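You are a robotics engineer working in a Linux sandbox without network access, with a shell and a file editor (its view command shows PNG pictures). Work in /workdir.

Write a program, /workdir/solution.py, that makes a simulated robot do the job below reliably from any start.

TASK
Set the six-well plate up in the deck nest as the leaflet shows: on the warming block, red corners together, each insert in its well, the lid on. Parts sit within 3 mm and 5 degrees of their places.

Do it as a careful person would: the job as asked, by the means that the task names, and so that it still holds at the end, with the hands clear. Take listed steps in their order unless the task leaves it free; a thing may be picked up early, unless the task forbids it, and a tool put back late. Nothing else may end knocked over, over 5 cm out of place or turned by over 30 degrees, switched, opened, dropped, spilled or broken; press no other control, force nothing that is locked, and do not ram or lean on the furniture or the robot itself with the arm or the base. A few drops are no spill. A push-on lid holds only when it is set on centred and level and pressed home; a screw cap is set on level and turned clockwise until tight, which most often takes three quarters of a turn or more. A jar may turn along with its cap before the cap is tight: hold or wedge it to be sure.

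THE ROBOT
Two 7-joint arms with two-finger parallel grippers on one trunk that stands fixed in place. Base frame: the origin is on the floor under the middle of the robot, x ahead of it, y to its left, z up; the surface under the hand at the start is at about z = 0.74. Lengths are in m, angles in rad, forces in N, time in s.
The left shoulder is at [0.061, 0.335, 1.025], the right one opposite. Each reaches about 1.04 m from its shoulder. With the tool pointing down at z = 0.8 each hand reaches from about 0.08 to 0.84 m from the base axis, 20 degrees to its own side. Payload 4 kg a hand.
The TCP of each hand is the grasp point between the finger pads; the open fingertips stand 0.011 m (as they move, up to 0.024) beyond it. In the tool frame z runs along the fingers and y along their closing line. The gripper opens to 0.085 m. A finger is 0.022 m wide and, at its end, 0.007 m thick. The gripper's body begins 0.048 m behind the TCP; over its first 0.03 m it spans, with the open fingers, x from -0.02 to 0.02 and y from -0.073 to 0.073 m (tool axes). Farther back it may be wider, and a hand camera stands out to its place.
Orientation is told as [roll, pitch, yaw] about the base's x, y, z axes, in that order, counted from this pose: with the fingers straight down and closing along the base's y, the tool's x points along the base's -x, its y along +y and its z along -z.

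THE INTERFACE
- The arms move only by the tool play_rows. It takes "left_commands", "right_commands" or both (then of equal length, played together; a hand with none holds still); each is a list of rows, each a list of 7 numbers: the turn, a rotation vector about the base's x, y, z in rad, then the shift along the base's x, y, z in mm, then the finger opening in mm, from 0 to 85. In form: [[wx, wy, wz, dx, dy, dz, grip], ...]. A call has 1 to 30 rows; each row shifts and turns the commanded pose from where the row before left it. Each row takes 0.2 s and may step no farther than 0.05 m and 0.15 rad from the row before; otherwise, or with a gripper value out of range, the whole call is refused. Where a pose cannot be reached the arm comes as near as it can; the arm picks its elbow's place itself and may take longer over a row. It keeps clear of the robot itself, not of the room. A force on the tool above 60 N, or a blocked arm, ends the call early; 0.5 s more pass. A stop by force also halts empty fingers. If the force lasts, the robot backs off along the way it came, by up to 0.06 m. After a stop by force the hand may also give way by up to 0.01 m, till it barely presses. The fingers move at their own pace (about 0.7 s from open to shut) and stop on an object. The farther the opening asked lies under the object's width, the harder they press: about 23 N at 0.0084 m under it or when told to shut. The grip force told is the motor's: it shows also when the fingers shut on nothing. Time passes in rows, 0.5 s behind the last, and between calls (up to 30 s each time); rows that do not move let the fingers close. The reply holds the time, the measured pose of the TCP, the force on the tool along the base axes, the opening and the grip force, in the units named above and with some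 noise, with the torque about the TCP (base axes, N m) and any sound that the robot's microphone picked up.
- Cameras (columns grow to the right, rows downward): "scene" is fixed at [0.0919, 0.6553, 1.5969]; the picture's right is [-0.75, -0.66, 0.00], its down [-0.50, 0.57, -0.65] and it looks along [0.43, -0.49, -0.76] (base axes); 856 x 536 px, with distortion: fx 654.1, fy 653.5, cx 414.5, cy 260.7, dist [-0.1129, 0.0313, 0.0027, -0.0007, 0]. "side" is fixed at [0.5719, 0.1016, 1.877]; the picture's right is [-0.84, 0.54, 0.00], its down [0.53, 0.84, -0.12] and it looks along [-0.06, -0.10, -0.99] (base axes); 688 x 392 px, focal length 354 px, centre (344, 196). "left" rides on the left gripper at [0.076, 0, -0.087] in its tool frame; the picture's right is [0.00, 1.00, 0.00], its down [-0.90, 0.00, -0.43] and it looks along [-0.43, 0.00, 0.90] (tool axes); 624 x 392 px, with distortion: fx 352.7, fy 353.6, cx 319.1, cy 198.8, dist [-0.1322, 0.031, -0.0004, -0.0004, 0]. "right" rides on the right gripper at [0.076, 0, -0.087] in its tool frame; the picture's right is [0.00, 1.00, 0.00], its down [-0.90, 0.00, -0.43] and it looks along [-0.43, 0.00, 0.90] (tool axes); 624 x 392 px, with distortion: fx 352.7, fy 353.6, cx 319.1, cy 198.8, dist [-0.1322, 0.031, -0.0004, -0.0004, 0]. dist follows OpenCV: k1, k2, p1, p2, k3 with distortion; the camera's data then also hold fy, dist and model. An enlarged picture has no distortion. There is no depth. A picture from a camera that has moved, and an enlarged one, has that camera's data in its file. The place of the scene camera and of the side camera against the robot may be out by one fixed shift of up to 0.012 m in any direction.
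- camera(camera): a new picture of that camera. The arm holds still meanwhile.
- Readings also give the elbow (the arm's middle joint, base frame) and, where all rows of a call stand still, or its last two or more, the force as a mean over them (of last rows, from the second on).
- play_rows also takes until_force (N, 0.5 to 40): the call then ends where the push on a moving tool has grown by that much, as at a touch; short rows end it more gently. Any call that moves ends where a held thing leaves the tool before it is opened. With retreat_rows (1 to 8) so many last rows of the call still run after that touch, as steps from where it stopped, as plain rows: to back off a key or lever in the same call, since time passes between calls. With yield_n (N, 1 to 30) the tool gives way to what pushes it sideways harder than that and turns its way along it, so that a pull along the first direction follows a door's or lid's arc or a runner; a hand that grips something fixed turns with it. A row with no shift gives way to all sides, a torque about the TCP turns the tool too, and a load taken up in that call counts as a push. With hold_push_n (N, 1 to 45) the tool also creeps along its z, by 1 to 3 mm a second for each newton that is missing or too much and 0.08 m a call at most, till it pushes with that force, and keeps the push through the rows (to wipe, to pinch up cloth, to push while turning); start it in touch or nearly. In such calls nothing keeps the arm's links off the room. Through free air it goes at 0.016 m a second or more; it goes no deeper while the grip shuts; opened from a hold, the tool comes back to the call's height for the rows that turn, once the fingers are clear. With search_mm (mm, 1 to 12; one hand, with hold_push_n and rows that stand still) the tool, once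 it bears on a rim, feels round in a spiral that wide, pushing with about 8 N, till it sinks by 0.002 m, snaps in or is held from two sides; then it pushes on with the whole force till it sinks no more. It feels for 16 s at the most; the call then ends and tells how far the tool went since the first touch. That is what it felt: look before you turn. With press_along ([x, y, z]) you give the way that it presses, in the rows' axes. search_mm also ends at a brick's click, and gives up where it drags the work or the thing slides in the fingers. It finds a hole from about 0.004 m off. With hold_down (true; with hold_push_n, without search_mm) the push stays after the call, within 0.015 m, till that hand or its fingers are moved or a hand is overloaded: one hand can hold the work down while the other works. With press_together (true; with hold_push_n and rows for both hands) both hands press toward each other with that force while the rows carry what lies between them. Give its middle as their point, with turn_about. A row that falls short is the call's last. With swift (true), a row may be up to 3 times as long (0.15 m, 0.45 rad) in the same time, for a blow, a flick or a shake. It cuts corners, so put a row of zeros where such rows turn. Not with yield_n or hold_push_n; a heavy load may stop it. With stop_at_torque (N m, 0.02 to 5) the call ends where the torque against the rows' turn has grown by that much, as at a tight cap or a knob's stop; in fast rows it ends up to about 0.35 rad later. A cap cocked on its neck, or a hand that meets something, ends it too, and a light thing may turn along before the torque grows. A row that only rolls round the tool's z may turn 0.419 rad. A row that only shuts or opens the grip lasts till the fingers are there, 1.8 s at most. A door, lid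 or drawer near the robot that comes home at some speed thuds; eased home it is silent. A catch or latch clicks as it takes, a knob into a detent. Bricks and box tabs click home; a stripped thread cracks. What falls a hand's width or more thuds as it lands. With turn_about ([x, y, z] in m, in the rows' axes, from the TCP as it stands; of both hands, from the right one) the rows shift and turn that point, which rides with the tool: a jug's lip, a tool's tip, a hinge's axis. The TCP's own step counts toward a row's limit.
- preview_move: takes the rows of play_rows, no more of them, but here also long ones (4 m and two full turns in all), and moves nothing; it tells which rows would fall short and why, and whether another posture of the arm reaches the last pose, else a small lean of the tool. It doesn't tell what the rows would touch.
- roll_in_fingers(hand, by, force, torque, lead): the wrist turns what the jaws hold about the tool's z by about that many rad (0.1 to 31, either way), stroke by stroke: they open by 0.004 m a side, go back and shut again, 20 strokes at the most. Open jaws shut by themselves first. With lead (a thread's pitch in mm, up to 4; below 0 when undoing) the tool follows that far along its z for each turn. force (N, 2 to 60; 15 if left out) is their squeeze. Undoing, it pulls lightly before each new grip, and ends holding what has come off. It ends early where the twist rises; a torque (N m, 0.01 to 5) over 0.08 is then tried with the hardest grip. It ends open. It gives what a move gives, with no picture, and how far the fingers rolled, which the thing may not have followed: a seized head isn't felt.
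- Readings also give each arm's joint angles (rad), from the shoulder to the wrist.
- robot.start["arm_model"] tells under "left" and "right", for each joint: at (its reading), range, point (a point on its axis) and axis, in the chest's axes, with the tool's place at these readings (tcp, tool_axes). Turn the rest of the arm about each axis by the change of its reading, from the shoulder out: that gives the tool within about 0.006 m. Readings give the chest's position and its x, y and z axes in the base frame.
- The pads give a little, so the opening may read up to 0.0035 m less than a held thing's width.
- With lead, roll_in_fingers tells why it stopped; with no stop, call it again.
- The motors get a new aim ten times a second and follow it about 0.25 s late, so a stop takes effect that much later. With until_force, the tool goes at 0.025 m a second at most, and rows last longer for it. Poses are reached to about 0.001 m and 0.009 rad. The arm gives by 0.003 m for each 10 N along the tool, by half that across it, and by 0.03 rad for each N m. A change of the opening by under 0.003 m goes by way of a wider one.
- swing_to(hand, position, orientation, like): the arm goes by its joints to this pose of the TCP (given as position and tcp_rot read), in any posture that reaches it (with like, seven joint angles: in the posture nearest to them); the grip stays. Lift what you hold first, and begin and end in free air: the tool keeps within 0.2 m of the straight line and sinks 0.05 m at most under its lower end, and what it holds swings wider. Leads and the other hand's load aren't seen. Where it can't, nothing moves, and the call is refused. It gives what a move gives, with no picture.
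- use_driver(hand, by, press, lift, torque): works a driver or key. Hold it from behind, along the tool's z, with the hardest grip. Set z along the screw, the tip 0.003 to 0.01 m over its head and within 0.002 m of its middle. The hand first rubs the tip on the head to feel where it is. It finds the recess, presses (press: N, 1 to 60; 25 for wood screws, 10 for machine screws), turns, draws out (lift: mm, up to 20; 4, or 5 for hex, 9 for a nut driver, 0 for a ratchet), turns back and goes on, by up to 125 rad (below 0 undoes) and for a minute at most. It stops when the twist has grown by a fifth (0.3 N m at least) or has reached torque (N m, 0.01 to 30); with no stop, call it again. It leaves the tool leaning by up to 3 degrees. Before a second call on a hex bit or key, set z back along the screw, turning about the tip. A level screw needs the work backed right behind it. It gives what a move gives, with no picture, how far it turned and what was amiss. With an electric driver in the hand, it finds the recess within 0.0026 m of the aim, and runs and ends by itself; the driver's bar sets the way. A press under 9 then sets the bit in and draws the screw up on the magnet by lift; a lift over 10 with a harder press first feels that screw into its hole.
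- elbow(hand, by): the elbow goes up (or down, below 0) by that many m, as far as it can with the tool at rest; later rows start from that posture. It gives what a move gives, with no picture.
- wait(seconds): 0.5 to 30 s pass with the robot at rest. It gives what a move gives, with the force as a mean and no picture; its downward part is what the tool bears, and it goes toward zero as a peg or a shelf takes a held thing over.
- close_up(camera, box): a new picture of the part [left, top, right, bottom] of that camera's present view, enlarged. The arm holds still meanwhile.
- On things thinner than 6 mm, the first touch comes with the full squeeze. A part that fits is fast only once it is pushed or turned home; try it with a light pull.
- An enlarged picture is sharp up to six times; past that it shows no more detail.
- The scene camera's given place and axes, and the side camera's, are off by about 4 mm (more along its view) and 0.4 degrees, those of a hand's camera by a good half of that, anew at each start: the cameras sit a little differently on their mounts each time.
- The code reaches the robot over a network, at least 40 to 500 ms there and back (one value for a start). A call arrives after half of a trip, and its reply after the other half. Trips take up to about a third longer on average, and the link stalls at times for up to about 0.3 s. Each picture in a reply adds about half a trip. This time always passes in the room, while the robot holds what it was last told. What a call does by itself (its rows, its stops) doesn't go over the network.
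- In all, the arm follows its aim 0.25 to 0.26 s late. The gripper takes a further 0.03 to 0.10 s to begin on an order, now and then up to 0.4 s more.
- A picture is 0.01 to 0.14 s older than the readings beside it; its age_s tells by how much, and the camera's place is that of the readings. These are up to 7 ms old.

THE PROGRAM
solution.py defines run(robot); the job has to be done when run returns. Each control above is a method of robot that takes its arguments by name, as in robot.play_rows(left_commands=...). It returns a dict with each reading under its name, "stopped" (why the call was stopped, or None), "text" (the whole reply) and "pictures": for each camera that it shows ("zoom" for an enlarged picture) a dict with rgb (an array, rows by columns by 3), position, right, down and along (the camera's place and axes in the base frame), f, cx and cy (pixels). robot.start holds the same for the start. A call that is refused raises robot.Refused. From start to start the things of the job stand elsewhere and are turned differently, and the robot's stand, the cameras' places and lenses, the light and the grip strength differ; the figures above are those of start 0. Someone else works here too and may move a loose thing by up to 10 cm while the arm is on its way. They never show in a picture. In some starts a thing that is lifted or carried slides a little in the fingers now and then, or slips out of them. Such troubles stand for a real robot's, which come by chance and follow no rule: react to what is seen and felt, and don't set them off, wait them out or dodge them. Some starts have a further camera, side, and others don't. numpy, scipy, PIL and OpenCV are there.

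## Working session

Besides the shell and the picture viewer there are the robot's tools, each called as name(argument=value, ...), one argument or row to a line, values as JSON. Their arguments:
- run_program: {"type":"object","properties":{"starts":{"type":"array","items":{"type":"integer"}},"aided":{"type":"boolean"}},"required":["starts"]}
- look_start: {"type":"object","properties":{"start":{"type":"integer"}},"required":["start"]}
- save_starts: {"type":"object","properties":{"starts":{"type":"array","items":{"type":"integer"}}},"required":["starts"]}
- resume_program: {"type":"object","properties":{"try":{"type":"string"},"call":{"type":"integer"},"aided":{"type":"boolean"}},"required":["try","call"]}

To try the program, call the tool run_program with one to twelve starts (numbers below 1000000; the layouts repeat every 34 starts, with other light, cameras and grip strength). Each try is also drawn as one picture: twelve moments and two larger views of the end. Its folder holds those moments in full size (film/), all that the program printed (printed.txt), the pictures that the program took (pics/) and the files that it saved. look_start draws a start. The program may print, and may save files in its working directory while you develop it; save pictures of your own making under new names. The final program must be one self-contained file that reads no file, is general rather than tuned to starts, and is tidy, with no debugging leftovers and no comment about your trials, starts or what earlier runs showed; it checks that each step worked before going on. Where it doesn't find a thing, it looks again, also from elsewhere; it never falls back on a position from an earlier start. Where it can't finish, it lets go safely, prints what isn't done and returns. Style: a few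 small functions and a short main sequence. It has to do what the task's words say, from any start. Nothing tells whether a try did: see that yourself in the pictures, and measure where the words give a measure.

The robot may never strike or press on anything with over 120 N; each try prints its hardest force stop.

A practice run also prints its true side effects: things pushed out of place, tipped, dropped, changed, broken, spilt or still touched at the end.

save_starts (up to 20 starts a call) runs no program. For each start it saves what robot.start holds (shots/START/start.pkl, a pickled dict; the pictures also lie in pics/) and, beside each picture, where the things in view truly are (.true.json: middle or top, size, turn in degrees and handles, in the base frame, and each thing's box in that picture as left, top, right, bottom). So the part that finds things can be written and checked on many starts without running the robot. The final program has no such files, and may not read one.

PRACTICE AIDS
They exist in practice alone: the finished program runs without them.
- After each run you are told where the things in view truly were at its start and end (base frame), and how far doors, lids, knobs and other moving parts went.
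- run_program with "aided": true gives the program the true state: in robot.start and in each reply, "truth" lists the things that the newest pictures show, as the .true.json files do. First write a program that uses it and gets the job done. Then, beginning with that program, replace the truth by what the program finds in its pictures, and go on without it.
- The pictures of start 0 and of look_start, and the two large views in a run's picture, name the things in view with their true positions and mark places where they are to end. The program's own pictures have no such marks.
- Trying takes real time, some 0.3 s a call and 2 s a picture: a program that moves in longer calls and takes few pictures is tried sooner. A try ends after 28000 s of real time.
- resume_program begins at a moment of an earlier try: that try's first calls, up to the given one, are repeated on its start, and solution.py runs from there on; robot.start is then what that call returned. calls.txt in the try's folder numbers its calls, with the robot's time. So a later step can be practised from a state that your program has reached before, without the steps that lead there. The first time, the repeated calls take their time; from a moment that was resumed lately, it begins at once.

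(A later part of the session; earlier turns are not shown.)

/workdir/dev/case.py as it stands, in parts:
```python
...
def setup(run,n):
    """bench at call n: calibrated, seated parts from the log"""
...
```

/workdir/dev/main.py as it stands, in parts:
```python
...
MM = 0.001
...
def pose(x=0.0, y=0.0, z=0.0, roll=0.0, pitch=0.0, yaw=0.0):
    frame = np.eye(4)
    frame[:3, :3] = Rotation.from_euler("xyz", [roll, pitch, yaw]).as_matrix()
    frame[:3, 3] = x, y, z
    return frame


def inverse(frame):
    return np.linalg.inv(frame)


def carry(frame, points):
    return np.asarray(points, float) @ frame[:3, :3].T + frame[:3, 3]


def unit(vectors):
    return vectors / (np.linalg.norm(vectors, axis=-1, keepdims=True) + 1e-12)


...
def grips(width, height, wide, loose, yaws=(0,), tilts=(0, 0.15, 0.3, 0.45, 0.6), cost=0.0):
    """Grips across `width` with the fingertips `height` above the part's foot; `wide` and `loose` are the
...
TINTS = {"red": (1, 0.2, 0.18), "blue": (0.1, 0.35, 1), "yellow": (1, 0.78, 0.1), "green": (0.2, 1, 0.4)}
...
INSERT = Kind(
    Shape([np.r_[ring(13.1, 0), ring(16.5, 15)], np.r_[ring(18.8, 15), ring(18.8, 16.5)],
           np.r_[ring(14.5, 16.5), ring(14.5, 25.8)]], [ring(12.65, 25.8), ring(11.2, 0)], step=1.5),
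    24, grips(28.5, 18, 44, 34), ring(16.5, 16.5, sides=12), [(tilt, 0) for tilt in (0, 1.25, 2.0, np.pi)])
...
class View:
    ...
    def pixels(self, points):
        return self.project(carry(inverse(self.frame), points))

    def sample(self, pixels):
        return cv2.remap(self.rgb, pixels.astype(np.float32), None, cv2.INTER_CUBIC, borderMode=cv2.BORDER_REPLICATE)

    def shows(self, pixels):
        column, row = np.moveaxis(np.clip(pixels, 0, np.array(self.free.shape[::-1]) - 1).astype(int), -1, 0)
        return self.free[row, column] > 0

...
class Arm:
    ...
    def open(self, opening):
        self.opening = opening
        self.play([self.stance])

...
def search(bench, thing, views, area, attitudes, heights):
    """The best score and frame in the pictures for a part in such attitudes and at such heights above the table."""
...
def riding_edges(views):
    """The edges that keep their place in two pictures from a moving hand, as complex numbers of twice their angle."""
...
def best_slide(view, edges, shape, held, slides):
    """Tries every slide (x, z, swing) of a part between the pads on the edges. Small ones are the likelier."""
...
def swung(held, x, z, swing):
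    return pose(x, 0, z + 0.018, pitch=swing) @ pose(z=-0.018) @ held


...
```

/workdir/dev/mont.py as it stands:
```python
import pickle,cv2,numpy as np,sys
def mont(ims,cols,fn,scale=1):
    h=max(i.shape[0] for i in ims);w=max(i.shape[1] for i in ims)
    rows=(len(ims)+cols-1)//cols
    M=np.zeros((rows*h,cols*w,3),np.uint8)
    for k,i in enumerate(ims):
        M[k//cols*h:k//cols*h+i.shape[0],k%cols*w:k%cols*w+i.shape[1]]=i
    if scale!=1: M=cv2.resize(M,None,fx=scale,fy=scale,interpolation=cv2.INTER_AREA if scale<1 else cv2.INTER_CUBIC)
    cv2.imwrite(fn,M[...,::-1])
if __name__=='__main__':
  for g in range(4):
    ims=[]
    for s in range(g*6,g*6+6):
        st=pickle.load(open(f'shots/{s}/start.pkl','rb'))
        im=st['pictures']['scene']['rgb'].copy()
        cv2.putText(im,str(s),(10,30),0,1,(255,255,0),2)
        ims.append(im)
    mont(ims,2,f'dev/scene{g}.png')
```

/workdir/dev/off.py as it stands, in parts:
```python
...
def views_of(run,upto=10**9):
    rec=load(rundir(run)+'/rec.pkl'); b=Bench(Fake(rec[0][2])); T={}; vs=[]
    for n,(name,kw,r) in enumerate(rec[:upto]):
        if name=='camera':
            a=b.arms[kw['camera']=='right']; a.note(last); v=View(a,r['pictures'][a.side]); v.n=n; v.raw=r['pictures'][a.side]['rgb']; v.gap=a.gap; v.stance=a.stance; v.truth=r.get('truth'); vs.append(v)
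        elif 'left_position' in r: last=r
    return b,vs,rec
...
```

```bash
cd /workdir && sed -n 800,1120p dev/main.py; cat dev/wrap.py
```

```text
def riding_edges(views):
    """The edges that keep their place in two pictures from a moving hand, as complex numbers of twice their angle."""
    maps = []
    for view in views:
        down, across = np.gradient(view.rgb, axis=(0, 1))
        slope = np.sum((across + 1j * down) ** 2, 2)
        maps.append(gaussian_filter(slope / (np.abs(slope) + 2.0 ** 2), 1.0) * view.free)
    first, second = maps
    return second * np.clip((first / (second + 1e-9)).real, 0, 1)


def best_slide(view, edges, shape, held, slides):
    """Tries every slide (x, z, swing) of a part between the pads on the edges. Small ones are the likelier."""
    xs, zs, swings = slides
    shifts = np.array(list(itertools.product(xs, [0], zs)))
    best = -np.inf, None
    for swing in swings:
        local = inverse(view.arm.mount) @ swung(held, 0, 0, swing)
        index = shape.seen_from(inverse(local)[:3, 3])
        index = index[view.shows(view.project(carry(local, shape.points[index])))]
        points = carry(local, shape.points[index])
        along = view.project(points + 1e-4 * shape.tangents[index] @ local[:3, :3].T) - view.project(points)
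        pixels = view.project(points + (shifts @ view.arm.mount[:3, :3])[:, None]).round().astype(int)
        column, row = np.moveaxis(np.clip(pixels, 0, np.array(edges.shape[::-1]) - 1), -1, 0)
        scores = (edges[row, column] * (unit(along) @ [-1j, -1]) ** 2).real.sum(1) / max(len(index), 40)
        scores -= 0.05 * np.minimum(np.sum((shifts / (2 * MM)) ** 2, 1) + (swing / 0.04) ** 2, 1)
        best = max(best, (scores.max(), (*shifts[scores.argmax(), ::2], swing)), key=lambda pair: pair[0])
    return best


def swung(held, x, z, swing):
    return pose(x, 0, z + 0.018, pitch=swing) @ pose(z=-0.018) @ held


def measure_load(bench, arm, hover):
    """Finds how the part now lies between the pads, as it may have slid and swung. Tells whether it still lies
    about as it did."""
    views = []
    for stance in (bench.drawn_in(arm, hover + [-0.012, arm.sign * 0.01, 0.02, 0, 0, 0]), hover):
        bench.travel(arm, stance)
        views.append(arm.look())
    edges, slide = riding_edges(views), (0, 4 * MM, 0)
    for steps, count in (((0.6 * MM, MM, 0.02), (20, 10, 25)), ((0.15 * MM, 0.25 * MM, 0.005), (6, 6, 6))):
        slides = [middle + step * np.arange(-n, n + 1) for middle, step, n in zip(slide, steps, count)]
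        score, slide = best_slide(views[-1], edges, arm.load.kind.shape, arm.held, slides)
    if score < 0.2:
        return False
    before, arm.held = arm.held, swung(arm.held, *slide)
    return mismatch(arm.load, before, arm.held) < 3 * MM


def mismatch(thing, first, second):
    """How far the part's edges lie apart between two frames, but for turns that leave it looking the same."""
    points = thing.kind.shape.points
    return min(np.linalg.norm(carry(first @ turn, points) - carry(second, points), axis=1).max()
               for turn in turns(thing.kind, 15 if thing.kind is INSERT else 1))


def turns(kind, finer=1):
    return [pose(yaw=yaw) for yaw in np.linspace(0, 2 * np.pi, kind.turns * finer, endpoint=False)]


# ---------------------------------------------------------------- planning

@dataclass
class Plan:
    cost: float
    arm: Arm = None
    grip: Grip = None
    stance: np.ndarray = None
    target: np.ndarray = None


def best_stance(bench, arm, thing, frame, hold, opening, yaw):
    """The cost and the stance for holding the part in that frame, with the tool at `hold` on it."""
    best = np.inf, None
    for tool in (frame @ turn @ hold for turn in turns(thing.kind)):
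        if tool[2, 2] > -np.cos(MOST_LEAN):
            continue
        stance = arm.stance_for(tool)
        if arm.reaches(stance) and arm.reaches(backed_off(stance, HOVER)):
            points = carry(tool, hand_points(opening))
            gaps = np.r_[bench.gaps(points, thing), min(points[:, 2].min() - bench.table - 2.5 * MM, 0.03)] / MM
            if gaps.min() > 0.5:
                cost = (np.sum(2 / (gaps[:-1] + 0.5) - 2 / 30.5) + 0.04 * abs(stance[5] - yaw) + 6 * abs(tool[2, 1])
                        + max(arm.twist(stance) - 2.2, 0) + 6 * max(np.pi - tilt_of(tool) - 0.61, 0)
                        + bench.doubt * bench.dice.random())
                best = min(best, (cost, stance), key=lambda pair: pair[0])
    return best


def plan_move(bench, thing, source, target, grips=None):
    """The best hand and grip to bring a part from one frame to another in one go."""
    best = Plan(np.inf)
    for grip, arm in itertools.product(sorted(grips or thing.kind.grips, key=lambda grip: grip.cost), bench.arms):
        if grip.cost < best.cost:
            taking, stance = best_stance(bench, arm, thing, source, grip.frame, grip.wide, arm.stance[5])
            if grip.cost + taking < best.cost:
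                leaving = best_stance(bench, arm, thing, target, grip.rest @ grip.frame, grip.loose, stance[5])[0]
                best = min(best, Plan(grip.cost + taking + leaving, arm, grip, stance, target), key=lambda plan: plan.cost)
    return best


def free_spots(bench, thing, source, arms):
    """Clear places on the table within easy reach of these arms, the nearest to the part's way first."""
    yaw = np.arctan2(source[1, 0], source[0, 0])
    spots = [pose(x, y, bench.table, yaw=yaw) for x in np.arange(0.36, 0.7, 0.025) for y in np.arange(-0.28, 0.29, 0.025)]
    for spot in sorted(spots, key=lambda spot: apart(spot, source) + apart(spot, thing.seat)):
        if (all(arm.reaches(arm.stance_for(pose(*spot[:2, 3], bench.table + 0.2, roll=np.pi))) for arm in arms)
                and bench.gaps(carry(spot, thing.kind.shape.points), thing).min() >= 0.03):
            yield spot


def plan_next(bench, thing):
    """Straight to the seat, or, where no good grip serves both ends, first to a place in between."""
    direct = plan_move(bench, thing, thing.frame, thing.seat)
    if direct.grip and not direct.grip.cost:
        return direct
    arms = [bench.nearest_arm(frame[:3, 3]) for frame in (thing.frame, thing.seat)]
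    for spot in itertools.islice(free_spots(bench, thing, thing.frame, arms), 0, 16, 3):
        first = plan_move(bench, thing, thing.frame, spot)
        if first.cost + plan_move(bench, thing, spot, thing.seat).cost + 0.5 < direct.cost:
            return first
    return direct


def plan_turnover(bench, thing):
    """The move that leaves a fallen insert nearest to upright on a clear part of the table."""
    spots = list(itertools.islice(free_spots(bench, thing, thing.frame, [bench.nearest_arm(thing.frame[:3, 3])]), 0, 40, 13))
    for grips, spot in itertools.product(TURNOVERS, spots):
        plan = plan_move(bench, thing, thing.frame, spot, grips)
        if plan.grip:
            return plan
    return Plan(np.inf)


# ---------------------------------------------------------------- handling

def pick(bench, thing, plan):
    arm, grip, expected = plan.arm, plan.grip, thing.frame
    arm.opening = grip.wide
    frame = measure(thing, expected, [bench.look_from(arm, backed_off(plan.stance, HOVER))])
    if frame is None:
        raise Trouble(f"the {thing.name} is no longer where it was")
    thing.frame = frame
    goal = arm.stance_for(frame @ inverse(expected) @ tool_frame(plan.stance))
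    arm.line_up(backed_off(goal, arm.stance[2] - goal[2]))
    if arm.sink(goal, 0) and arm.stance[2] > goal[2] + 2 * MM:
        raise Trouble(f"the fingers met something beside the {thing.name}")
    arm.open(0)
    if abs(arm.gap - grip.width) > 3.5:
        arm.open(grip.wide)
        raise Trouble(f"the fingers did not get the {thing.name}")
    x, _, z = (inverse(tool_frame(arm.stance)) @ tool_frame(goal))[:3, 3]
    arm.load, arm.grip, arm.held = thing, grip, pose(x, 0, z) @ inverse(grip.frame)
    arm.move(raised(arm.stance, HOVER), pace=0.3)


def aim(bench, arm, target):
    stance = best_stance(bench, arm, arm.load, target, inverse(arm.held), arm.grip.loose, arm.stance[5])[1]
    if stance is None:
        raise Trouble(f"the {arm.load.name} cannot be set down as it is held")
    return stance


NUDGES = [(0, 0), (0, 0), (0.7, 0), (-0.7, 0), (0, 0.7), (0, -0.7), (0.9, 0.9), (-0.9, -0.9), (0.9, -0.9), (-0.9, 0.9)]


def put(bench, arm, target):
    """Lowers the load till it touches, and lets go only if it then stands at the target's height."""
    for attempt, (x, y) in enumerate(NUDGES):
        if attempt % 3 == 0 and not any(measure_load(bench, arm, raised(aim(bench, arm, target), HOVER)) for _ in range(4)):
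            raise Trouble(f"the {arm.load.name} is not to be made out in the fingers")
        goal = aim(bench, arm, pose(x * MM, y * MM) @ target)
        arm.move(raised(goal, ENTRY), until_force=2.5)
        arm.line_up(goal)
        if arm.sink(goal, -4 * MM, 0.8 * MM) and arm.stance[2] < goal[2] + (1.4 + 0.12 * attempt) * MM:
            return let_go(arm)
        arm.sink(goal, ENTRY)
    raise Trouble(f"the {arm.load.name} does not go home")


def let_go(arm):
    thing, arm.load = arm.load, None
    thing.frame = tool_frame(arm.stance) @ arm.held
    arm.open(arm.grip.loose)
    arm.move(raised(arm.stance, 0.012), pace=0.1)
    arm.move(raised(arm.stance, HOVER))


def confirm(thing, views):
    """Notes whether the pictures show the part lying level in its seat."""
    frame = measure(thing, thing.seat, views)
    thing.seated = (frame is not None and mismatch(thing, frame, thing.seat) < 3 * MM
                    and refine(thing.kind, frame, views)[0] > 0.8 * refine(thing.kind, frame, views, FREE)[0])
    thing.lost = not thing.seated
    if thing.seated:
        thing.frame = frame


def inspect(bench, arm, thing):
    """Looks whether the part, and those like it that were placed before, sit in their seats; in doubt, twice."""
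    arm.opening = 85
    placed = [other for other in bench.parts if other is thing or other.seated and other.kind is thing.kind]
    views = [bench.look_from(arm, bench.drawn_in(arm, raised(arm.stance, 0.04)))]
    for other in placed:
        confirm(other, views)
        if not other.seated:
            confirm(other, look_at(bench, other.seat[:3, 3], 0.22, (0.3, 1.9, 3.4)))


def set_aside(bench, arm, *spots):
    """Sets the load down on a clear part of the table."""
    spots += (*itertools.islice(free_spots(bench, arm.load, tool_frame(arm.stance) @ arm.held, [arm]), 0, 40, 4),)
    for spot, hold in itertools.product(spots, (inverse(arm.held), arm.grip.frame)):
        stance = best_stance(bench, arm, arm.load, spot, arm.grip.rest @ hold, arm.grip.loose, arm.stance[5])[1]
        if stance is not None:
            bench.travel(arm, raised(stance, HOVER))
            arm.sink(stance, -0.015, 1.5 * MM)
            return let_go(arm)
    raise Trouble(f"there is no room to set the {arm.load.name} down")


def recover(bench):
    """Lifts the hands and sets down whatever is held."""
    for arm in bench.arms:
        if arm.stance[2] < bench.table + 0.16:
            arm.move(raised(arm.stance, HOVER), pace=0.3)
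        if arm.load:
            set_aside(bench, arm)
        arm.opening = 85


def advance(bench, thing):
    """One move of a part toward its seat."""
    if thing.frame is None or thing.lost:
        find(bench, thing)
        if thing.seated:
            return
    plan = plan_next(bench, thing) if tilt_of(thing.frame) < MOST_LEAN or thing.kind is not INSERT else Plan(np.inf)
    if not plan.grip and thing.kind is INSERT:
        plan = plan_turnover(bench, thing)
    thing.lost = True
    if not plan.grip:
        raise Trouble(f"no hand can get at the {thing.name}")
    pick(bench, thing, plan)
    if plan.grip not in thing.kind.grips:
        return set_aside(bench, plan.arm, plan.target)
    put(bench, plan.arm, plan.target)
    thing.lost = False
    if apart(plan.target, thing.seat) < MM:
        inspect(bench, plan.arm, thing)
    else:
        thing.frame = plan.target


def assemble(bench):
    for _ in range(45):
        thing = next((thing for thing in bench.parts if not thing.seated), None)
        if thing is None or bench.doubt > 1.1:
            return
        try:
            if bench.doubt:
                recover(bench)
            advance(bench, thing)
            bench.doubt = 0.0
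        except Trouble as trouble:
            print(f"Trying again: {trouble}.")
            bench.doubt += 0.2


def withdraw(bench):
    recover(bench)
    for arm in bench.arms:
        bench.travel(arm, arm.home)


def set_up(bench):
    find_nest(bench)
    calibrate(bench)
    find_parts(bench)
    assemble(bench)


def run(robot):
    bench = Bench(robot)
    for step in (set_up, withdraw):
        try:
            step(bench)
        except (Trouble, robot.Refused) as trouble:
            print(f"Stopping: {trouble}.")
    undone = [thing.name for thing in bench.parts if not thing.seated]
    print("Not in place: " + ", ".join(undone) if undone else "The plate is set up.")
import sys,pickle,time,traceback; sys.path.insert(0,'/workdir/dev')
import numpy as np
np.set_printoptions(precision=1,suppress=True,floatmode='fixed',linewidth=200)
class Rec:
    def __init__(s,robot):
        s.robot=robot; s.start=robot.start; s.Refused=robot.Refused; s.f=open('rec.pkl','wb'); s.n=0; s.last=robot.start; s.truth=None
        pickle.dump(('start',{},{k:v for k,v in robot.start.items() if k!='pictures'}),s.f)
    def __getattr__(s,name):
        def call(**kw):
            r=getattr(s.robot,name)(**kw); s.n+=1
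            if 'clock' in r and 'left_position' in r: s.last=r
            if name=='camera': s.truth=r.get('truth')
            pickle.dump((name,kw,r),s.f); s.f.flush(); return r
        return call
def load(fn):
    out=[]; f=open(fn,'rb')
    while True:
        try: out.append(pickle.load(f))
        except EOFError: return out
def fr(f):
    if f is None: return 'None'
    return f"({f[0,3]*1000:.1f},{f[1,3]*1000:.1f},{f[2,3]*1000:.1f} y{np.degrees(np.arctan2(f[1,0],f[0,0])):.1f} t{np.degrees(np.arccos(min(1,f[2,2]))):.1f})"
def st(q): return 'None' if q is None else str(np.r_[q[:3]*1000,np.degrees(q[3:])])
def instrument(m,r,fn='log.txt'):
    LOG=open(fn,'w'); t0=time.process_time()
    def say(*a): print(f'[{r.n} {time.process_time()-t0:.0f}]',*a,file=LOG,flush=True)
    def hook(o,name,after):
        f=getattr(o,name)
        def g(*a,**k):
            n=r.n; out=f(*a,**k); last['n0']=n; after(out,*a); return out
        setattr(o,name,g)
    def pr(*a): say('PRINT',*a); print(r.n,*a)
    m.print=pr
    last={}
    def fitted(out,*a): last.setdefault('s',[]).append(out[0])
    def top(): s=last.pop('s',[0]); return round(max(s),2)
    def truth(t,F):
        T=[x for x in r.truth or [] if t.name.split()[0] in x['name'] and t.name.split()[-1] in x['name']]
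        if not T or F is None: return ''
        c=m.carry(F,t.kind.shape.middle); x=min(T,key=lambda x:np.linalg.norm(x['centre']-c))
        return f"err{(c-x['centre'])*1000} t{x['tilt']}"
    hook(m,'fit',fitted)
    hook(m,'best_slide',lambda o,*a:last.update(slide=o))
    hook(m,'calibrate',lambda o,b:say('calibrated',top(),fr(b.nest.frame),[fr(x.frame) for x in b.boards]))
    hook(m,'find_parts',lambda o,b:(top(),say('parts',*[x.name[:3]+fr(x.frame) for x in b.parts])))
    hook(m,'find',lambda o,b,t:(top(),say('found',t.name,fr(t.frame),truth(t,t.frame))))
    hook(m,'search',lambda o,b,t,v,a,att,h:say('  search',len(v),len(att),len(h),top(),round(o[0],2),fr(o[1]),truth(t,o[1])))
    def pl(p,b,t):
        if not p.grip: return say('PLAN',t.name,fr(t.frame),'none')
        say('PLAN',t.name,fr(t.frame),p.arm.side,'cost',round(p.cost,2),round(p.grip.cost,2),p.grip.width,st(p.stance),'->',fr(p.target@p.grip.rest))
    hook(m,'plan_next',pl); hook(m,'plan_turnover',pl)
    hook(m,'let_go',lambda o,arm:say('  let go',st(arm.stance)))
    hook(m,'measure',lambda o,t,f,*a:say('  measure',t.name,top(),fr(o),'d',None if o is None else (o-f)[:3,3]*1000,truth(t,o)))
    def ml(o,b,arm,h):
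        s,(x,z,p)=last['slide']
        say('  load',round(s,2),'shift',round(abs(x*1000)+abs(z*1000)+abs(p*40),1),np.array([x*1000,z*1000,np.degrees(p)]),'gap',round(arm.gap,1),truth(arm.load,m.tool_frame(arm.stance)@arm.held),fr(m.tool_frame(arm.stance)@arm.held)[-6:])
    hook(m,'measure_load',ml)
    hook(m.Arm,'line_up',lambda o,arm,goal:last.update(goal=goal,lined=r.n-last['n0']))
    def sk(o,arm,goal,h,step=0):
        if step or o: say('  sink',last.get('lined'),'touch' if o else 'there',st(arm.stance-goal),r.last[arm.side+'_wrist_force'],r.last[arm.side+'_wrist_torque'])
    hook(m.Arm,'sink',sk)
    hook(m,'inspect',lambda o,b,a,t:say('  seated',[int(x.seated) for x in b.parts]))
    return say

def inject(m,say,chance,first=0.0,limit=99):
    """dev only: opens the fingers at a random moment of a carry"""
    dice=np.random.default_rng(); play=m.Arm.play; pick=m.pick; state={'armed':False,'done':set()}
    def p2(b,t,plan):
        pick(b,t,plan); state['armed']=t not in state['done'] and len(state['done'])<limit and dice.random()<chance.get(t.name.split()[-1],0)
    def play2(arm,S,**o):
        if state['armed'] and arm.load and not o and len(S)>6:
            state['armed']=False; state['done'].add(arm.load)
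            R=np.diff(np.array([arm.stance,*S]),axis=0); d=np.cumsum(np.linalg.norm(R[:,:3],axis=1)); k=int(np.searchsorted(d,d[-1]*dice.uniform(first,1)))+1
            robot=arm.robot; wide=min(85,arm.grip.width+12); left=[min(k+2,len(S))]
            class Open:
                def play_rows(s,**kw):
                    rows=next(iter(kw.values()))
                    for r in rows:
                        left[0]-=1
                        if left[0]<2: r[6]=wide
                    return robot.play_rows(**kw)
            arm.robot=Open(); play(arm,S[:k+2]); play(arm,[arm.stance]*2); arm.robot=robot; say('DROPPED',arm.load.name,st(arm.stance))
            return play(arm,[arm.stance])
        return play(arm,S,**o)
    m.pick=p2; m.Arm.play=play2
```

View /workdir/start0/pics/000_scene.png

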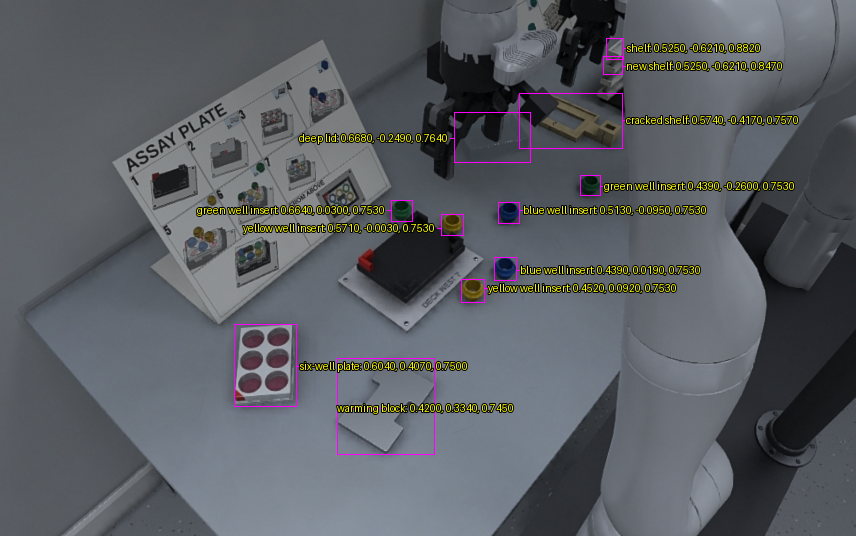

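```bash
cd /workdir && cp dev/main.py dev/main_v3.py && ls . dev tries 2>/dev/null | head -150; cat dev/case.py dev/reg.py dev/calls.py dev/lg.py; cat dev/solution_wrap.py dev/solution_inj.py; df -h . | tail -1
```

```text
.:
dev
pics
runs
shots
solution.py
start0

dev:
__pycache__
a.png
b.png
c.png
calib.py
calls.py
case.py
collect.py
d.png
dims.py
geo.py
lg.py
lg.sh
lib0.py
main.py
main_v1.py
main_v2.py
main_v3.py
mech.py
mont.py
mp.py
off.py
pics.py
plant.py
reg.py
scene0.png
scene1.png
scene2.png
scene3.png
shapes.py
showpics.py
solution_inj.py
solution_wrap.py
t1.py
t2.py
t3.py
t4.py
t5.py
t6.py
t7.py
t8.py
t9.py
vis.py
wrap.py
from off import *
import re,pickle,os
def setup(run,n):
    """bench at call n: calibrated, seated parts from the log"""
    d=rundir(run); L=open(d+'/log.txt').read().splitlines()
    nc=int(re.search(r'\[(\d+) \d+\] calibrated','\n'.join(L)).group(1))
    fn=d+'/cal.pkl'
    rec=load(d+'/rec.pkl'); b=Bench(Fake(rec[0][2])); vs=[]
    cams=[k for k,(name,kw,r) in enumerate(rec[:n+1]) if name=='camera']
    keep=set(cams[-6:])|(set() if os.path.exists(fn) else {k for k in cams if k<=nc})
    for k,(name,kw,r) in enumerate(rec[:n+1]):
        if name=='camera':
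            if k in keep:
                a=b.arms[kw['camera']=='right']; a.note(last); v=View(a,r['pictures'][a.side]); v.n=k; v.raw=r['pictures'][a.side]['rgb']; v.truth=r.get('truth'); vs.append(v)
        elif 'left_position' in r: last=r
    P=lambda s:[float(x) for x in re.findall(r'-?\d+\.\d+',s)]
    def F(s):
        x=P(s); return pose(x[0]*MM,x[1]*MM,x[2]*MM,yaw=np.radians(x[3]))
    if not os.path.exists(fn):
        l=[l for l in L if 'calibrated' in l][0]
        sc,nest,_=calib(b,[v for v in vs if v.n<=nc],F(l[l.index('('):])); pickle.dump((nest,[a.mount for a in b.arms]),open(fn,'wb'))
    b.nest.frame,ms=pickle.load(open(fn,'rb')); b.table=b.nest.frame[2,3]
    for a,mm in zip(b.arms,ms): a.mount=mm
    l=[l for l in L if '] parts' in l][0]
    for p,s in zip(b.parts,re.findall(r'\([^)]*\)|None',l)): p.frame=None if s=='None' else F(s)
    seated=[0]*9
    for l in L:
        if int(l[1:].split()[0])>n: break
        if 'seated' in l: seated=eval(l[l.index('seated')+7:])
    for p,s in zip(b.parts,seated):
        if s: p.frame=p.seat; p.seated=True
    t=next(p for p in b.parts if not p.seated); t.frame=None
    b.views=vs
    return b,t,vs
def true_of(t,vs,near=None):
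    T=[x for v in vs[-3:] for x in v.truth if t.name.split()[0] in x['name'] and t.name.split()[-1] in x['name']]
    return T
if __name__=='__main__':
    ims=[]
    for run,n,c in (('017_start36',371,(.507,-.078,.757)),('017_start39',260,(.679,.02,.822))):
        b,t,vs=setup(run,n); print(true_of(t,vs)[:2])
        for v in vs[-3:]:
            u=v.pixels(np.array(c)); ims.append(cv2.resize(cv2.getRectSubPix(v.raw,(110,110),tuple(u)),None,fx=4,fy=4,interpolation=cv2.INTER_CUBIC))
    mont(ims,3,'a.png')
# regression of the initial identification on recorded surveys
from off import *
import re
for run in sys.argv[1:]:
    d=rundir(run); n=int(re.search(r'\[(\d+) \d+\] calibrated',open(d+'/log.txt').read()).group(1))
    b,vs,rec=views_of(run,n+1); t=time.time()
    b.views=vs[:6]; identify(b,[b.nest]); find_boards(b); b.views=vs
    sc,b.nest.frame,_=calib(b,vs,b.nest.frame); find_parts(b)
    T={}
    for v in vs[::-1]:
        for x in v.truth or []: T[(x['name'],round(x['centre'][0],2),round(x['centre'][1],2))]=x
    errs=[]
    for p in b.parts:
        if p.frame is None: errs.append(None); continue
        c=carry(p.frame,p.kind.shape.middle)
        errs.append(round(1000*min(np.linalg.norm(c-x['centre']) for x in T.values() if p.name.split()[0] in x['name']),1))
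    print(run,round(sc,2),len(b.boards),errs,round(time.time()-t),flush=True)
import sys,glob; sys.path.insert(0,'/workdir/dev')
from wrap import *
np.set_printoptions(precision=2)
rec=load(glob.glob(f'/workdir/runs/{sys.argv[1]}*')[0]+'/rec.pkl')
for n in range(int(sys.argv[2]),int(sys.argv[3])+1):
    name,kw,r=rec[n]
    if name=='play_rows':
        s='left' if 'left_commands' in kw else 'right'; rows=np.array(kw[s+'_commands'])
        extra=[l for l in r['text'].splitlines() if not l.startswith(('clock','left_','right_','chest')) and 'joints allow' not in l]
        print(n,s,len(rows),(rows[:,:3].sum(0)*57.3).round(),rows[:,3:6].sum(0).round(),np.array(r[s+'_position'])*1000,np.degrees(r[s+'_tcp_rot']).round(),np.array(r[s+'_joint angles']),np.array(r[s+'_wrist_force']),extra)
import sys,glob,re
for d in sorted(glob.glob(f'/workdir/runs/{sys.argv[1]}*')):
    L=open(d+'/log.txt').read().splitlines(); out=[]; name=''; blocked={}
    for l in L:
        nums=lambda s:[float(x) for x in re.findall(r'-?\d+\.?\d*',s)]
        if 'PLAN' in l:
            name=l.split()[3]
            if 'none' in l or ' 37.6 ' in l: out.append(l[:200])
            elif re.search(r'-> \([^)]*,7[34]\d\.\d ',l): out.append(l[:60]+' RELAY')
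        elif ' load ' in l:
            s,sh=nums(l[l.index('load'):])[:2]; e=nums(l[l.index('err'):])[:3] if 'err' in l else [0]
            if sh>2 or s<.42 or max(map(abs,e))>1.8: out.append(name+l)
        elif ' sink ' in l and 'None' not in l and name:
            z=nums(l[l.index('[',12):])[2]
            if z>2.2 or z<-2: blocked.setdefault(name,[]).append(z)
        elif ' measure ' in l:
            s=nums(l[l.index('measure'):])[0]
            if s<.42: out.append(l[:110])
        elif 'parts' in l:
            if 'None' in l: out.append(l)
        elif 'PRINT' in l or 'found' in l or 'DROPPED' in l or (len(sys.argv)>2 and 'search' in l): out.append(l[:130])
    print('==',d.split('/')[-1],'blocked',blocked); print(*out,sep='\n')
import sys; sys.path.insert(0,'/workdir/dev')
from wrap import *
import importlib, main as m
def run(robot):
    importlib.reload(m); r=Rec(robot); instrument(m,r); m.run(r)
import sys; sys.path.insert(0,'/workdir/dev')
from wrap import *
import importlib, main as m
def run(robot):
    importlib.reload(m); r=Rec(robot); say=instrument(m,r); inject(m,say,{'insert':1}); m.run(r)
/dev/vda        252G  4.5G   77G   6% /
```

```bash
cd /workdir/dev && cat off.py && ls ../runs | tr '\n' ' ' && cat > tint.py <<'EOF'
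from off import *
import glob,re
for d in sorted(glob.glob('/workdir/runs/01[3-8]*')):
    run=d.split('/')[-1]
    try: n=int(re.search(r'\[(\d+) \d+\] calibrated',open(d+'/log.txt').read()).group(1))
    except Exception: continue
    b,vs,rec=views_of(run,n+1); out={}
    for v in vs:
        for x in v.truth or []:
            if 'insert' in x['name']:
                t=x['name'].split()[0]; F=pose(*(np.array(x['centre'])-[0,0,.0129])); pts=carry(F,INSERT.marks*MM)
            elif 'cracked' in x['name']:
                t='shelf'; pts=np.array(x['centre'])+np.random.default_rng(0).uniform(-1,1,(300,3))*[.06,.06,.01]
            else: continue
            px=v.pixels(pts); c=(v.sample(px[None])[0]/v.white)[v.shows(px)]
            w=np.array(TINTS['yellow' if t=='shelf' else t])
            alike=unit(c-c.mean(1,keepdims=True))@unit(w-w.mean()); sat=np.ptp(c,axis=1)/c.max(1)
            out.setdefault(t,[]).extend(sat[(alike>.9)&(sat>.15)])
    print(run,{k:np.percentile(v,[10,30,50,90,99]).round(2).tolist() for k,v in sorted(out.items()) if len(v)},flush=True)
EOF
timeout 550 python tint.py
```

```text
import sys,time,glob; sys.path.insert(0,'/workdir/dev')
from wrap import *
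import main as m
from main import *
from mont import mont
class Fake:
    def __init__(s,start): s.start=start
def rundir(run): return sorted(glob.glob(f'/workdir/runs/{run}'))[-1]
def views_of(run,upto=10**9):
    rec=load(rundir(run)+'/rec.pkl'); b=Bench(Fake(rec[0][2])); T={}; vs=[]
    for n,(name,kw,r) in enumerate(rec[:upto]):
        if name=='camera':
            a=b.arms[kw['camera']=='right']; a.note(last); v=View(a,r['pictures'][a.side]); v.n=n; v.raw=r['pictures'][a.side]['rgb']; v.gap=a.gap; v.stance=a.stance; v.truth=r.get('truth'); vs.append(v)
        elif 'left_position' in r: last=r
    return b,vs,rec
def calib(b,vs,nest,shape=None,slack=[0.01, 0.01, 0.02 * MM, 1e-4, 1e-4, 0.05],reaches=(12,8,5,3,2,1.5,1.5)):
    def place(change, view):
        mount = pose(*change.reshape(3, 6)[b.arms.index(view.arm)])
        return view.frame @ inverse(mount) @ inverse(view.frame) @ nest @ pose(*change[12:])
    score, change = fit(shape or NEST.shape, vs, place, ([3 * MM] * 3 + [0.007] * 3) * 2 + slack, reaches)
    for arm, mount in zip(b.arms, change.reshape(3, 6)): arm.mount = arm.mount @ pose(*mount)
    return score,nest@pose(*change[12:]),change
def draw(view,shape,frame,sc=2,col=(0,255,0),im=None):
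    if im is None: im=cv2.resize(view.raw,None,fx=sc,fy=sc,interpolation=cv2.INTER_CUBIC)
    idx=shape.seen_from(carry(inverse(frame),view.frame[:3,3])); U=view.pixels(carry(frame,shape.points[idx])); U=U[view.shows(U)]
    for u in U: cv2.circle(im,tuple(((u+.5)*sc-.5).round().astype(int)),0 if sc<4 else 1,col,-1)
    return im
def crop(view,shape,frame,sc=3,size=600):
    im=draw(view,shape,frame,sc); c=(view.pixels(carry(frame,(shape.low+shape.high)/2))*sc)
    return cv2.getRectSubPix(im,(size,size),(round(c[0])+.5,round(c[1])+.5))
def yaw(f): return np.degrees(np.arctan2(f[1,0],f[0,0]))
def show(f): return f"({f[0,3]*1000:.1f},{f[1,3]*1000:.1f},{f[2,3]*1000:.1f},{yaw(f):.1f})"
003_start0 004_start1 005_start1 006_start1 007_start0 007_start1 007_start17 007_start19 007_start2 007_start21 007_start3 007_start5 008_start1 009_start1 009_start17 010_start1 011_start3 012_start0 012_start17 013_start12 013_start17 013_start2 013_start3 013_start4 013_start5 013_start6 013_start7 014_start10 014_start11 014_start13 014_start14 014_start15 014_start16 014_start8 014_start9 015_start18 015_start19 015_start20 015_start21 015_start22 015_start23 016_start20 016_start36 017_start20 017_start36 017_start39 018_start39 018_start41 018_start44 018_start46 019_start4 013_start12 {'blue': [0.34, 0.51, 0.6, 0.72, 0.81], 'green': [0.28, 0.44, 0.53, 0.64, 0.74], 'yellow': [0.4, 0.6, 0.68, 0.86, 0.97]}
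013_start17 {'blue': [0.38, 0.58, 0.67, 0.8, 0.87], 'green': [0.27, 0.38, 0.47, 0.64, 0.83], 'shelf': [0.31, 0.34, 0.35, 0.37, 0.49], 'yellow': [0.53, 0.66, 0.79, 0.9, 0.98]}
013_start2 {'blue': [0.37, 0.53, 0.63, 0.74, 0.79], 'green': [0.27, 0.35, 0.4, 0.54, 0.66], 'yellow': [0.55, 0.68, 0.74, 0.84, 0.91]}
013_start3 {'blue': [0.5, 0.59, 0.66, 0.77, 0.86], 'green': [0.26, 0.34, 0.38, 0.53, 0.66], 'shelf': [0.27, 0.31, 0.32, 0.36, 0.43], 'yellow': [0.48, 0.61, 0.68, 0.84, 0.97]}
013_start4 {'blue': [0.36, 0.55, 0.63, 0.71, 0.79], 'green': [0.25, 0.35, 0.39, 0.6, 0.71], 'shelf': [0.29, 0.34, 0.35, 0.37, 0.46], 'yellow': [0.51, 0.69, 0.79, 0.94, 1.0]}
013_start5 {'blue': [0.41, 0.59, 0.64, 0.79, 0.88], 'green': [0.32, 0.45, 0.49, 0.6, 0.73], 'shelf': [0.25, 0.33, 0.34, 0.36, 0.47], 'yellow': [0.38, 0.59, 0.67, 0.78, 0.87]}
013_start6 {'blue': [0.28, 0.46, 0.56, 0.69, 0.82], 'green': [0.27, 0.43, 0.5, 0.62, 0.69], 'shelf': [0.27, 0.33, 0.34, 0.37, 0.47], 'yellow': [0.52, 0.72, 0.78, 0.89, 0.95]}
013_start7 {'blue': [0.32, 0.6, 0.68, 0.79, 0.89], 'green': [0.26, 0.48, 0.53, 0.71, 0.82], 'shelf': [0.27, 0.34, 0.34, 0.36, 0.4], 'yellow': [0.43, 0.67, 0.76, 0.89, 0.96]}
014_start10 {'blue': [0.39, 0.46, 0.52, 0.7, 0.85], 'green': [0.29, 0.4, 0.46, 0.58, 0.69], 'shelf': [0.26, 0.31, 0.32, 0.35, 0.43], 'yellow': [0.51, 0.62, 0.72, 0.98, 1.0]}
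014_start11 {'blue': [0.41, 0.66, 0.72, 0.89, 0.93], 'green': [0.19, 0.42, 0.52, 0.67, 0.82], 'shelf': [0.31, 0.34, 0.35, 0.39, 0.49], 'yellow': [0.44, 0.62, 0.7, 0.89, 0.98]}
014_start13 {'blue': [0.38, 0.52, 0.62, 0.72, 0.79], 'green': [0.3, 0.37, 0.44, 0.6, 0.8], 'shelf': [0.33, 0.35, 0.35, 0.38, 0.39], 'yellow': [0.45, 0.61, 0.71, 0.89, 0.96]}
014_start14 {'blue': [0.31, 0.47, 0.54, 0.72, 0.85], 'green': [0.27, 0.45, 0.53, 0.66, 0.69], 'shelf': [0.33, 0.33, 0.33, 0.35, 0.35], 'yellow': [0.36, 0.68, 0.76, 0.91, 0.97]}
014_start15 {'blue': [0.3, 0.56, 0.65, 0.81, 0.94], 'green': [0.28, 0.42, 0.51, 0.6, 0.65], 'shelf': [0.26, 0.32, 0.33, 0.36, 0.45], 'yellow': [0.4, 0.6, 0.65, 0.84, 0.96]}
014_start16 {'blue': [0.38, 0.6, 0.69, 0.8, 0.87], 'green': [0.24, 0.34, 0.41, 0.61, 0.7], 'shelf': [0.32, 0.34, 0.36, 0.38, 0.4], 'yellow': [0.48, 0.67, 0.76, 0.89, 0.93]}
014_start8 {'blue': [0.4, 0.58, 0.64, 0.75, 0.87], 'green': [0.28, 0.39, 0.47, 0.6, 0.7], 'shelf': [0.28, 0.33, 0.34, 0.37, 0.48], 'yellow': [0.48, 0.63, 0.74, 0.91, 1.0]}
014_start9 {'blue': [0.45, 0.6, 0.66, 0.75, 0.85], 'green': [0.24, 0.36, 0.42, 0.57, 0.83], 'shelf': [0.27, 0.31, 0.32, 0.37, 0.52], 'yellow': [0.46, 0.59, 0.67, 0.83, 0.94]}
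016_start20 {'blue': [0.41, 0.57, 0.65, 0.8, 0.87], 'green': [0.27, 0.37, 0.44, 0.58, 0.77], 'shelf': [0.28, 0.34, 0.36, 0.38, 0.45], 'yellow': [0.45, 0.64, 0.75, 0.9, 0.95]}
016_start36 {'blue': [0.33, 0.49, 0.62, 0.8, 0.9], 'green': [0.25, 0.35, 0.41, 0.53, 0.61], 'yellow': [0.46, 0.67, 0.76, 0.89, 0.95]}
017_start20 {'blue': [0.38, 0.59, 0.65, 0.79, 0.86], 'green': [0.26, 0.36, 0.43, 0.58, 0.76], 'shelf': [0.27, 0.34, 0.36, 0.38, 0.46], 'yellow': [0.42, 0.64, 0.75, 0.91, 0.95]}
017_start36 {'blue': [0.31, 0.5, 0.61, 0.81, 0.9], 'green': [0.25, 0.34, 0.41, 0.53, 0.6], 'yellow': [0.46, 0.68, 0.77, 0.9, 0.94]}
017_start39 {'blue': [0.38, 0.62, 0.68, 0.8, 0.88], 'green': [0.28, 0.48, 0.54, 0.67, 0.72], 'shelf': [0.29, 0.34, 0.35, 0.37, 0.46], 'yellow': [0.32, 0.6, 0.71, 0.85, 0.93]}
018_start39 {'blue': [0.39, 0.63, 0.68, 0.81, 0.88], 'green': [0.31, 0.48, 0.55, 0.67, 0.74], 'shelf': [0.27, 0.34, 0.35, 0.37, 0.47], 'yellow': [0.36, 0.61, 0.71, 0.85, 0.93]}
018_start41 {'blue': [0.54, 0.64, 0.68, 0.79, 0.88], 'green': [0.41, 0.49, 0.54, 0.63, 0.76], 'shelf': [0.29, 0.33, 0.34, 0.37, 0.49], 'yellow': [0.57, 0.71, 0.76, 0.97, 1.0]}
018_start44 {'blue': [0.44, 0.47, 0.54, 0.72, 0.82], 'green': [0.27, 0.39, 0.49, 0.63, 0.69], 'shelf': [0.28, 0.34, 0.35, 0.38, 0.5], 'yellow': [0.51, 0.67, 0.73, 0.92, 0.98]}
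018_start46 {'blue': [0.39, 0.51, 0.58, 0.77, 0.93], 'green': [0.34, 0.45, 0.53, 0.64, 0.73], 'yellow': [0.52, 0.61, 0.69, 0.9, 0.98]}
```

```bash
cd /workdir/runs && for d in 013* 014* 016* 017* 018*; do awk -v d=$d '/PLAN/{n=$4" "$5} / load /{ if ($6>2.5) print d, n, $0}' $d/log.txt; done | cut -c1-170 | head -90
```

```text
013_start12 warming block [74 39]   load 0.78 shift 9.5 [ 1.2 -3.8 -5.2] gap 49.7 err[0.2 0.5 3.5] t0  t5.0)
013_start3 plate (687.1,96.0,740.2 [100 43]   load 0.8 shift 9.8 [-0.1  9.8  0.0] gap 79.9 err[ 0.1  0.4 -0.7] t1  t0.2)
013_start4 warming block [74 37]   load 0.79 shift 5.3 [-0.1 -1.8 -3.2] gap 50.2 err[0.3 0.2 2.2] t0  t3.3)
013_start4 lid (791.0,-228.7,740.2 [366 123]   load 0.62 shift 12.0 [-7.8  8.0  0.9] gap 13.8 err[ 0.0 -4.8 -9.6] t0  t0.9)
013_start4 lid (791.0,-228.7,740.2 [369 125]   load 0.55 shift 18.3 [-2.4  7.0  7.7] gap 13.8 err[ -0.4  -1.6 -18.0] t1  t7.7)
013_start7 plate (670.5,313.2,740.2 [133 45]   load 0.75 shift 4.8 [-0.5  4.5  0.3] gap 80.1 err[-0.3  0.3 -0.3] t0  t0.3)
016_start20 warming block [74 39]   load 0.76 shift 3.4 [-0.6  2.8  0.0] gap 49.9 err[-0.3 -0.5  0.1] t0  t0.1)
017_start20 plate (769.5,237.1,739.4 [133 87]   load 0.79 shift 4.8 [ 0.1  4.0 -0.9] gap 79.9 err[-0.3  0.8 -1.0] t1  t1.0)
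018_start46 warming block [77 32]   load 0.76 shift 4.0 [ 0.0  0.0 -5.7] gap 49.9 err[-0.4  0.3  3.9] t0  t5.6)
```

```bash
cd /workdir/runs && sed -n 1,30p 018_start46/log.txt | cut -c1-200
```

```text
[63 12]   sink None touch [ 0.9  0.4  0.2 -0.2  0.2  0.3] [-0.8, 0.2, -0.1] [0.01, 0.0, 0.0]
[64 15] calibrated 0.69 (609.9,-79.7,740.2 y-90.0 t0.0) ['(815.1,-158.2,740.0 y-87.4 t0.0)']
[64 31] parts war(428.2,80.5,740.2 y172.2 t0.0) pla(631.1,196.2,740.2 y12.8 t0.0) blu(426.6,-107.3,740.2 y11.7 t0.0) blu(511.7,-344.5,740.2 y8.6 t0.0) yel(507.7,-22.8,740.2 y11.7 t0.0) yel(694.1,-279.
[64 31] PLAN warming block (428.2,80.5,740.2 y172.2 t0.0) right cost 0.44 0.0 50 [428.2  80.5 764.1  -0.0   0.0  -7.8] -> (609.9,-79.7,786.2 y-90.0 t0.0)
[67 31]   measure warming block 0.62 (427.9,80.2,740.2 y172.3 t0.0) d [-0.3 -0.4 -0.0] err[-0.1  0.2  0.0] t0
[77 32]   load 0.76 shift 4.0 [ 0.0  0.0 -5.7] gap 49.9 err[-0.4  0.3  3.9] t0  t5.6)
[83 33]   load 0.77 shift 1.6 [ 0.6 -0.8 -0.3] gap 49.9 err[ 0.3 -0.1  4.2] t6  t0.3)
[87 33]   sink 2 touch [-0.4  0.1 10.7 -0.1 -0.2  0.1] [-0.5, -0.8, -1.5] [-0.05, 0.07, -0.02]
[91 33]   sink 1 touch [ 0.5 -0.1 10.4 -0.2  0.1 -0.1] [0.2, 0.8, -3.0] [0.01, 0.04, 0.02]
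[98 33]   sink 4 touch [-0.0  0.2 11.7 -0.2  0.1 -0.1] [-0.7, 0.0, -1.6] [-0.01, 0.0, 0.0]
[105 34]   load 0.82 shift 0.8 [-0.1  0.2  0.6] gap 49.9 err[-0.3  0.6  3.5] t6  t0.7)
[107 34]   sink 0 touch [ 0.2  0.1 14.6  0.1 -0.1  0.1] [0.7, 0.6, -2.6] [0.0, -0.06, 0.08]
[108 34]   sink 0 touch [-0.0  1.0 17.7 -0.1 -0.1  0.1] [1.3, -0.3, -2.8] [-0.01, 0.01, 0.07]
[115 34]   sink 5 touch [-0.0 -0.4  9.5 -0.2 -0.0 -0.0] [0.2, 0.4, -1.9] [-0.02, -0.02, 0.01]
[122 34]   sink 4 touch [-0.6  0.1 10.7  0.2  0.2  0.0] [0.3, 1.8, -1.6] [0.01, -0.03, 0.13]
[123 34]   sink 4 touch [-0.2 -0.1 17.3  0.2  0.3 -0.1] [0.7, 0.0, -1.7] [-0.02, -0.05, 0.08]
[129 36]   load 0.82 shift 0.4 [-0.1  0.0 -0.3] gap 49.9 err[ 0.2 -0.4  3.9] t5  t0.3)
[131 36]   sink 0 touch [-0.0  0.9 17.5 -0.0  0.4  0.0] [-1.1, -0.9, -1.8] [-0.02, 0.05, -0.06]
[132 36]   sink 0 touch [ 0.2  0.5 18.9 -0.0  0.4  0.0] [-0.4, -1.2, -2.4] [-0.05, 0.01, -0.06]
[136 36]   sink 2 touch [-0.0  0.1 15.9  0.1 -0.3  0.2] [2.7, 0.6, -4.2] [0.07, -0.05, 0.03]
[137 36]   sink 2 touch [ 0.2 -0.2 17.2  0.2 -0.3  0.1] [2.4, 0.7, -1.5] [0.0, -0.03, 0.04]
[140 36]   sink 1 touch [-0.2 -0.1 15.6 -0.0  0.0  0.1] [0.8, 1.5, -3.2] [0.1, 0.01, 0.12]
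[141 36]   sink 1 touch [ 0.1 -0.3 19.5 -0.1 -0.0 -0.1] [0.8, 1.6, -2.6] [0.03, 0.0, 0.06]
[147 37]   load 0.8 shift 0.0 [0.0 0.0 0.0] gap 49.9 err[0.4 0.3 3.5] t6  t0.1)
[149 37]   sink 0 touch [ 0.1  0.7 12.4  0.1 -0.1  0.1] [0.8, -0.4, -2.7] [-0.03, -0.05, 0.06]
[150 37] PRINT Trying again: the warming block does not go home.
[153 38]   sink 0 touch [ 1.3  0.0 10.2 -0.1  0.0  0.0] [-0.4, -0.6, -2.1] [-0.01, 0.01, 0.0]
[156 38]   let go [410.9  20.1 825.9   5.7  -0.1 -90.0]
[167 41]   search 3 1 1 0.79 0.79 (411.4,21.5,740.0 y-90.0 t0.3) err[ 0.4  0.5 -0.2] t0
[176 56]   search 3 13 10 0.79 0.79 (411.2,21.2,740.1 y-90.0 t0.2) err[ 0.2  0.2 -0.1] t0
```

```bash
cd /workdir/dev && cat > sl.py <<'EOF'
from case import *
def land(run,n,grip=None):
    b,t,vs=setup(run,n); v1,v2=vs[-2:]
    T=[x for x in v2.truth if t.name.split()[0] in x['name'] and t.name.split()[-1] in x['name']][0]
    held=inverse(t.kind.grips[[g.cost for g in t.kind.grips].index(0)].frame)
    E=riding_edges([v1,v2]); arm=v2.arm
    print(run,n,t.name,'nominal err',(carry(v2.tool@held,t.kind.shape.middle)-T['centre'])*1000,T['tilt'])
    for sw in np.arange(-.14,.141,.02):
        best=(-9,)
        for z in np.arange(-6,12,.5)*MM:
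            for x in np.arange(-3,3.1,.3)*MM:
                s,_=best_slide(v2,E,t.kind.shape,swung(held,x,z,sw),([0],[0],[0])); best=max(best,(s,x*1000,z*1000))
        print('  ',round(np.degrees(sw),1),np.round(best,3).tolist())
land('018_start46',77); land('013_start12',74); land('013_start4',74); land('016_start20',74)
EOF
timeout 550 python sl.py
```

```text
018_start46 77 warming block nominal err [-0.4  1.6  4.8] 0
   -8.0 [0.732, -0.6, -1.0]
   -6.9 [0.8, -0.9, 0.0]
   -5.7 [0.815, -0.9, 0.5]
   -4.6 [0.783, -1.5, 0.0]
   -3.4 [0.676, -1.2, 2.0]
   -2.3 [0.685, -1.2, 2.5]
   -1.1 [0.716, -1.5, 5.0]
   0.0 [0.801, -1.2, 4.0]
   1.1 [0.732, -0.9, 3.5]
   2.3 [0.674, -1.2, 5.5]
   3.4 [0.653, -0.9, 6.0]
   4.6 [0.615, -0.9, 7.0]
   5.7 [0.569, -0.6, 7.5]
   6.9 [0.509, -0.3, 7.5]
   8.0 [0.452, -0.0, 7.5]
013_start12 74 warming block nominal err [ 0.2 -1.6  0.2] 0
   -8.0 [0.244, 2.4, -4.5]
   -6.9 [0.244, 2.4, -4.0]
   -5.7 [0.353, 2.4, -3.0]
   -4.6 [0.337, 2.4, -2.5]
   -3.4 [0.315, 2.4, -2.5]
   -2.3 [0.271, 2.4, -3.5]
   -1.1 [0.248, 2.4, -5.0]
   0.0 [0.225, 2.4, -5.5]
   1.1 [0.186, 1.8, 11.5]
   2.3 [0.185, 3.0, 3.0]
   3.4 [0.183, 3.0, 5.0]
   4.6 [0.176, 3.0, 7.5]
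   5.7 [0.156, 3.0, 10.0]
   6.9 [0.152, 1.8, 5.5]
   8.0 [0.149, 1.8, 7.0]
013_start4 74 warming block nominal err [ 0.3  0.7 -0.6] 0
   -8.0 [0.108, -0.9, 0.5]
   -6.9 [0.148, -0.3, -4.0]
   -5.7 [0.144, -0.6, -2.5]
   -4.6 [0.14, -0.3, -4.5]
   -3.4 [0.136, -0.6, -1.0]
   -2.3 [0.133, -0.3, -2.0]
   -1.1 [0.12, 0.3, -3.5]
   0.0 [0.116, 0.6, -5.5]
   1.1 [0.106, 0.9, -6.0]
   2.3 [0.094, -0.6, -2.5]
   3.4 [0.092, -0.9, 2.0]
   4.6 [0.089, -1.8, 10.0]
   5.7 [0.085, -1.5, 10.5]
   6.9 [0.081, -1.2, 11.5]
   8.0 [0.077, 0.6, 2.0]
016_start20 74 warming block nominal err [-0.3  1.8  4.0] 0
   -8.0 [0.706, 3.0, -1.0]
   -6.9 [0.77, 2.4, 0.5]
   -5.7 [0.769, 2.4, 0.0]
   -4.6 [0.676, 2.1, -1.0]
   -3.4 [0.646, 2.1, 2.5]
   -2.3 [0.653, 2.1, 3.0]
   -1.1 [0.741, 2.4, 4.5]
   0.0 [0.801, 2.4, 4.0]
   1.1 [0.703, 2.4, 3.5]
   2.3 [0.637, 2.4, 6.0]
   3.4 [0.624, 2.4, 6.5]
   4.6 [0.608, 2.4, 7.0]
   5.7 [0.584, 2.1, 7.5]
   6.9 [0.57, 2.4, 8.0]
   8.0 [0.546, 2.7, 8.5]
```

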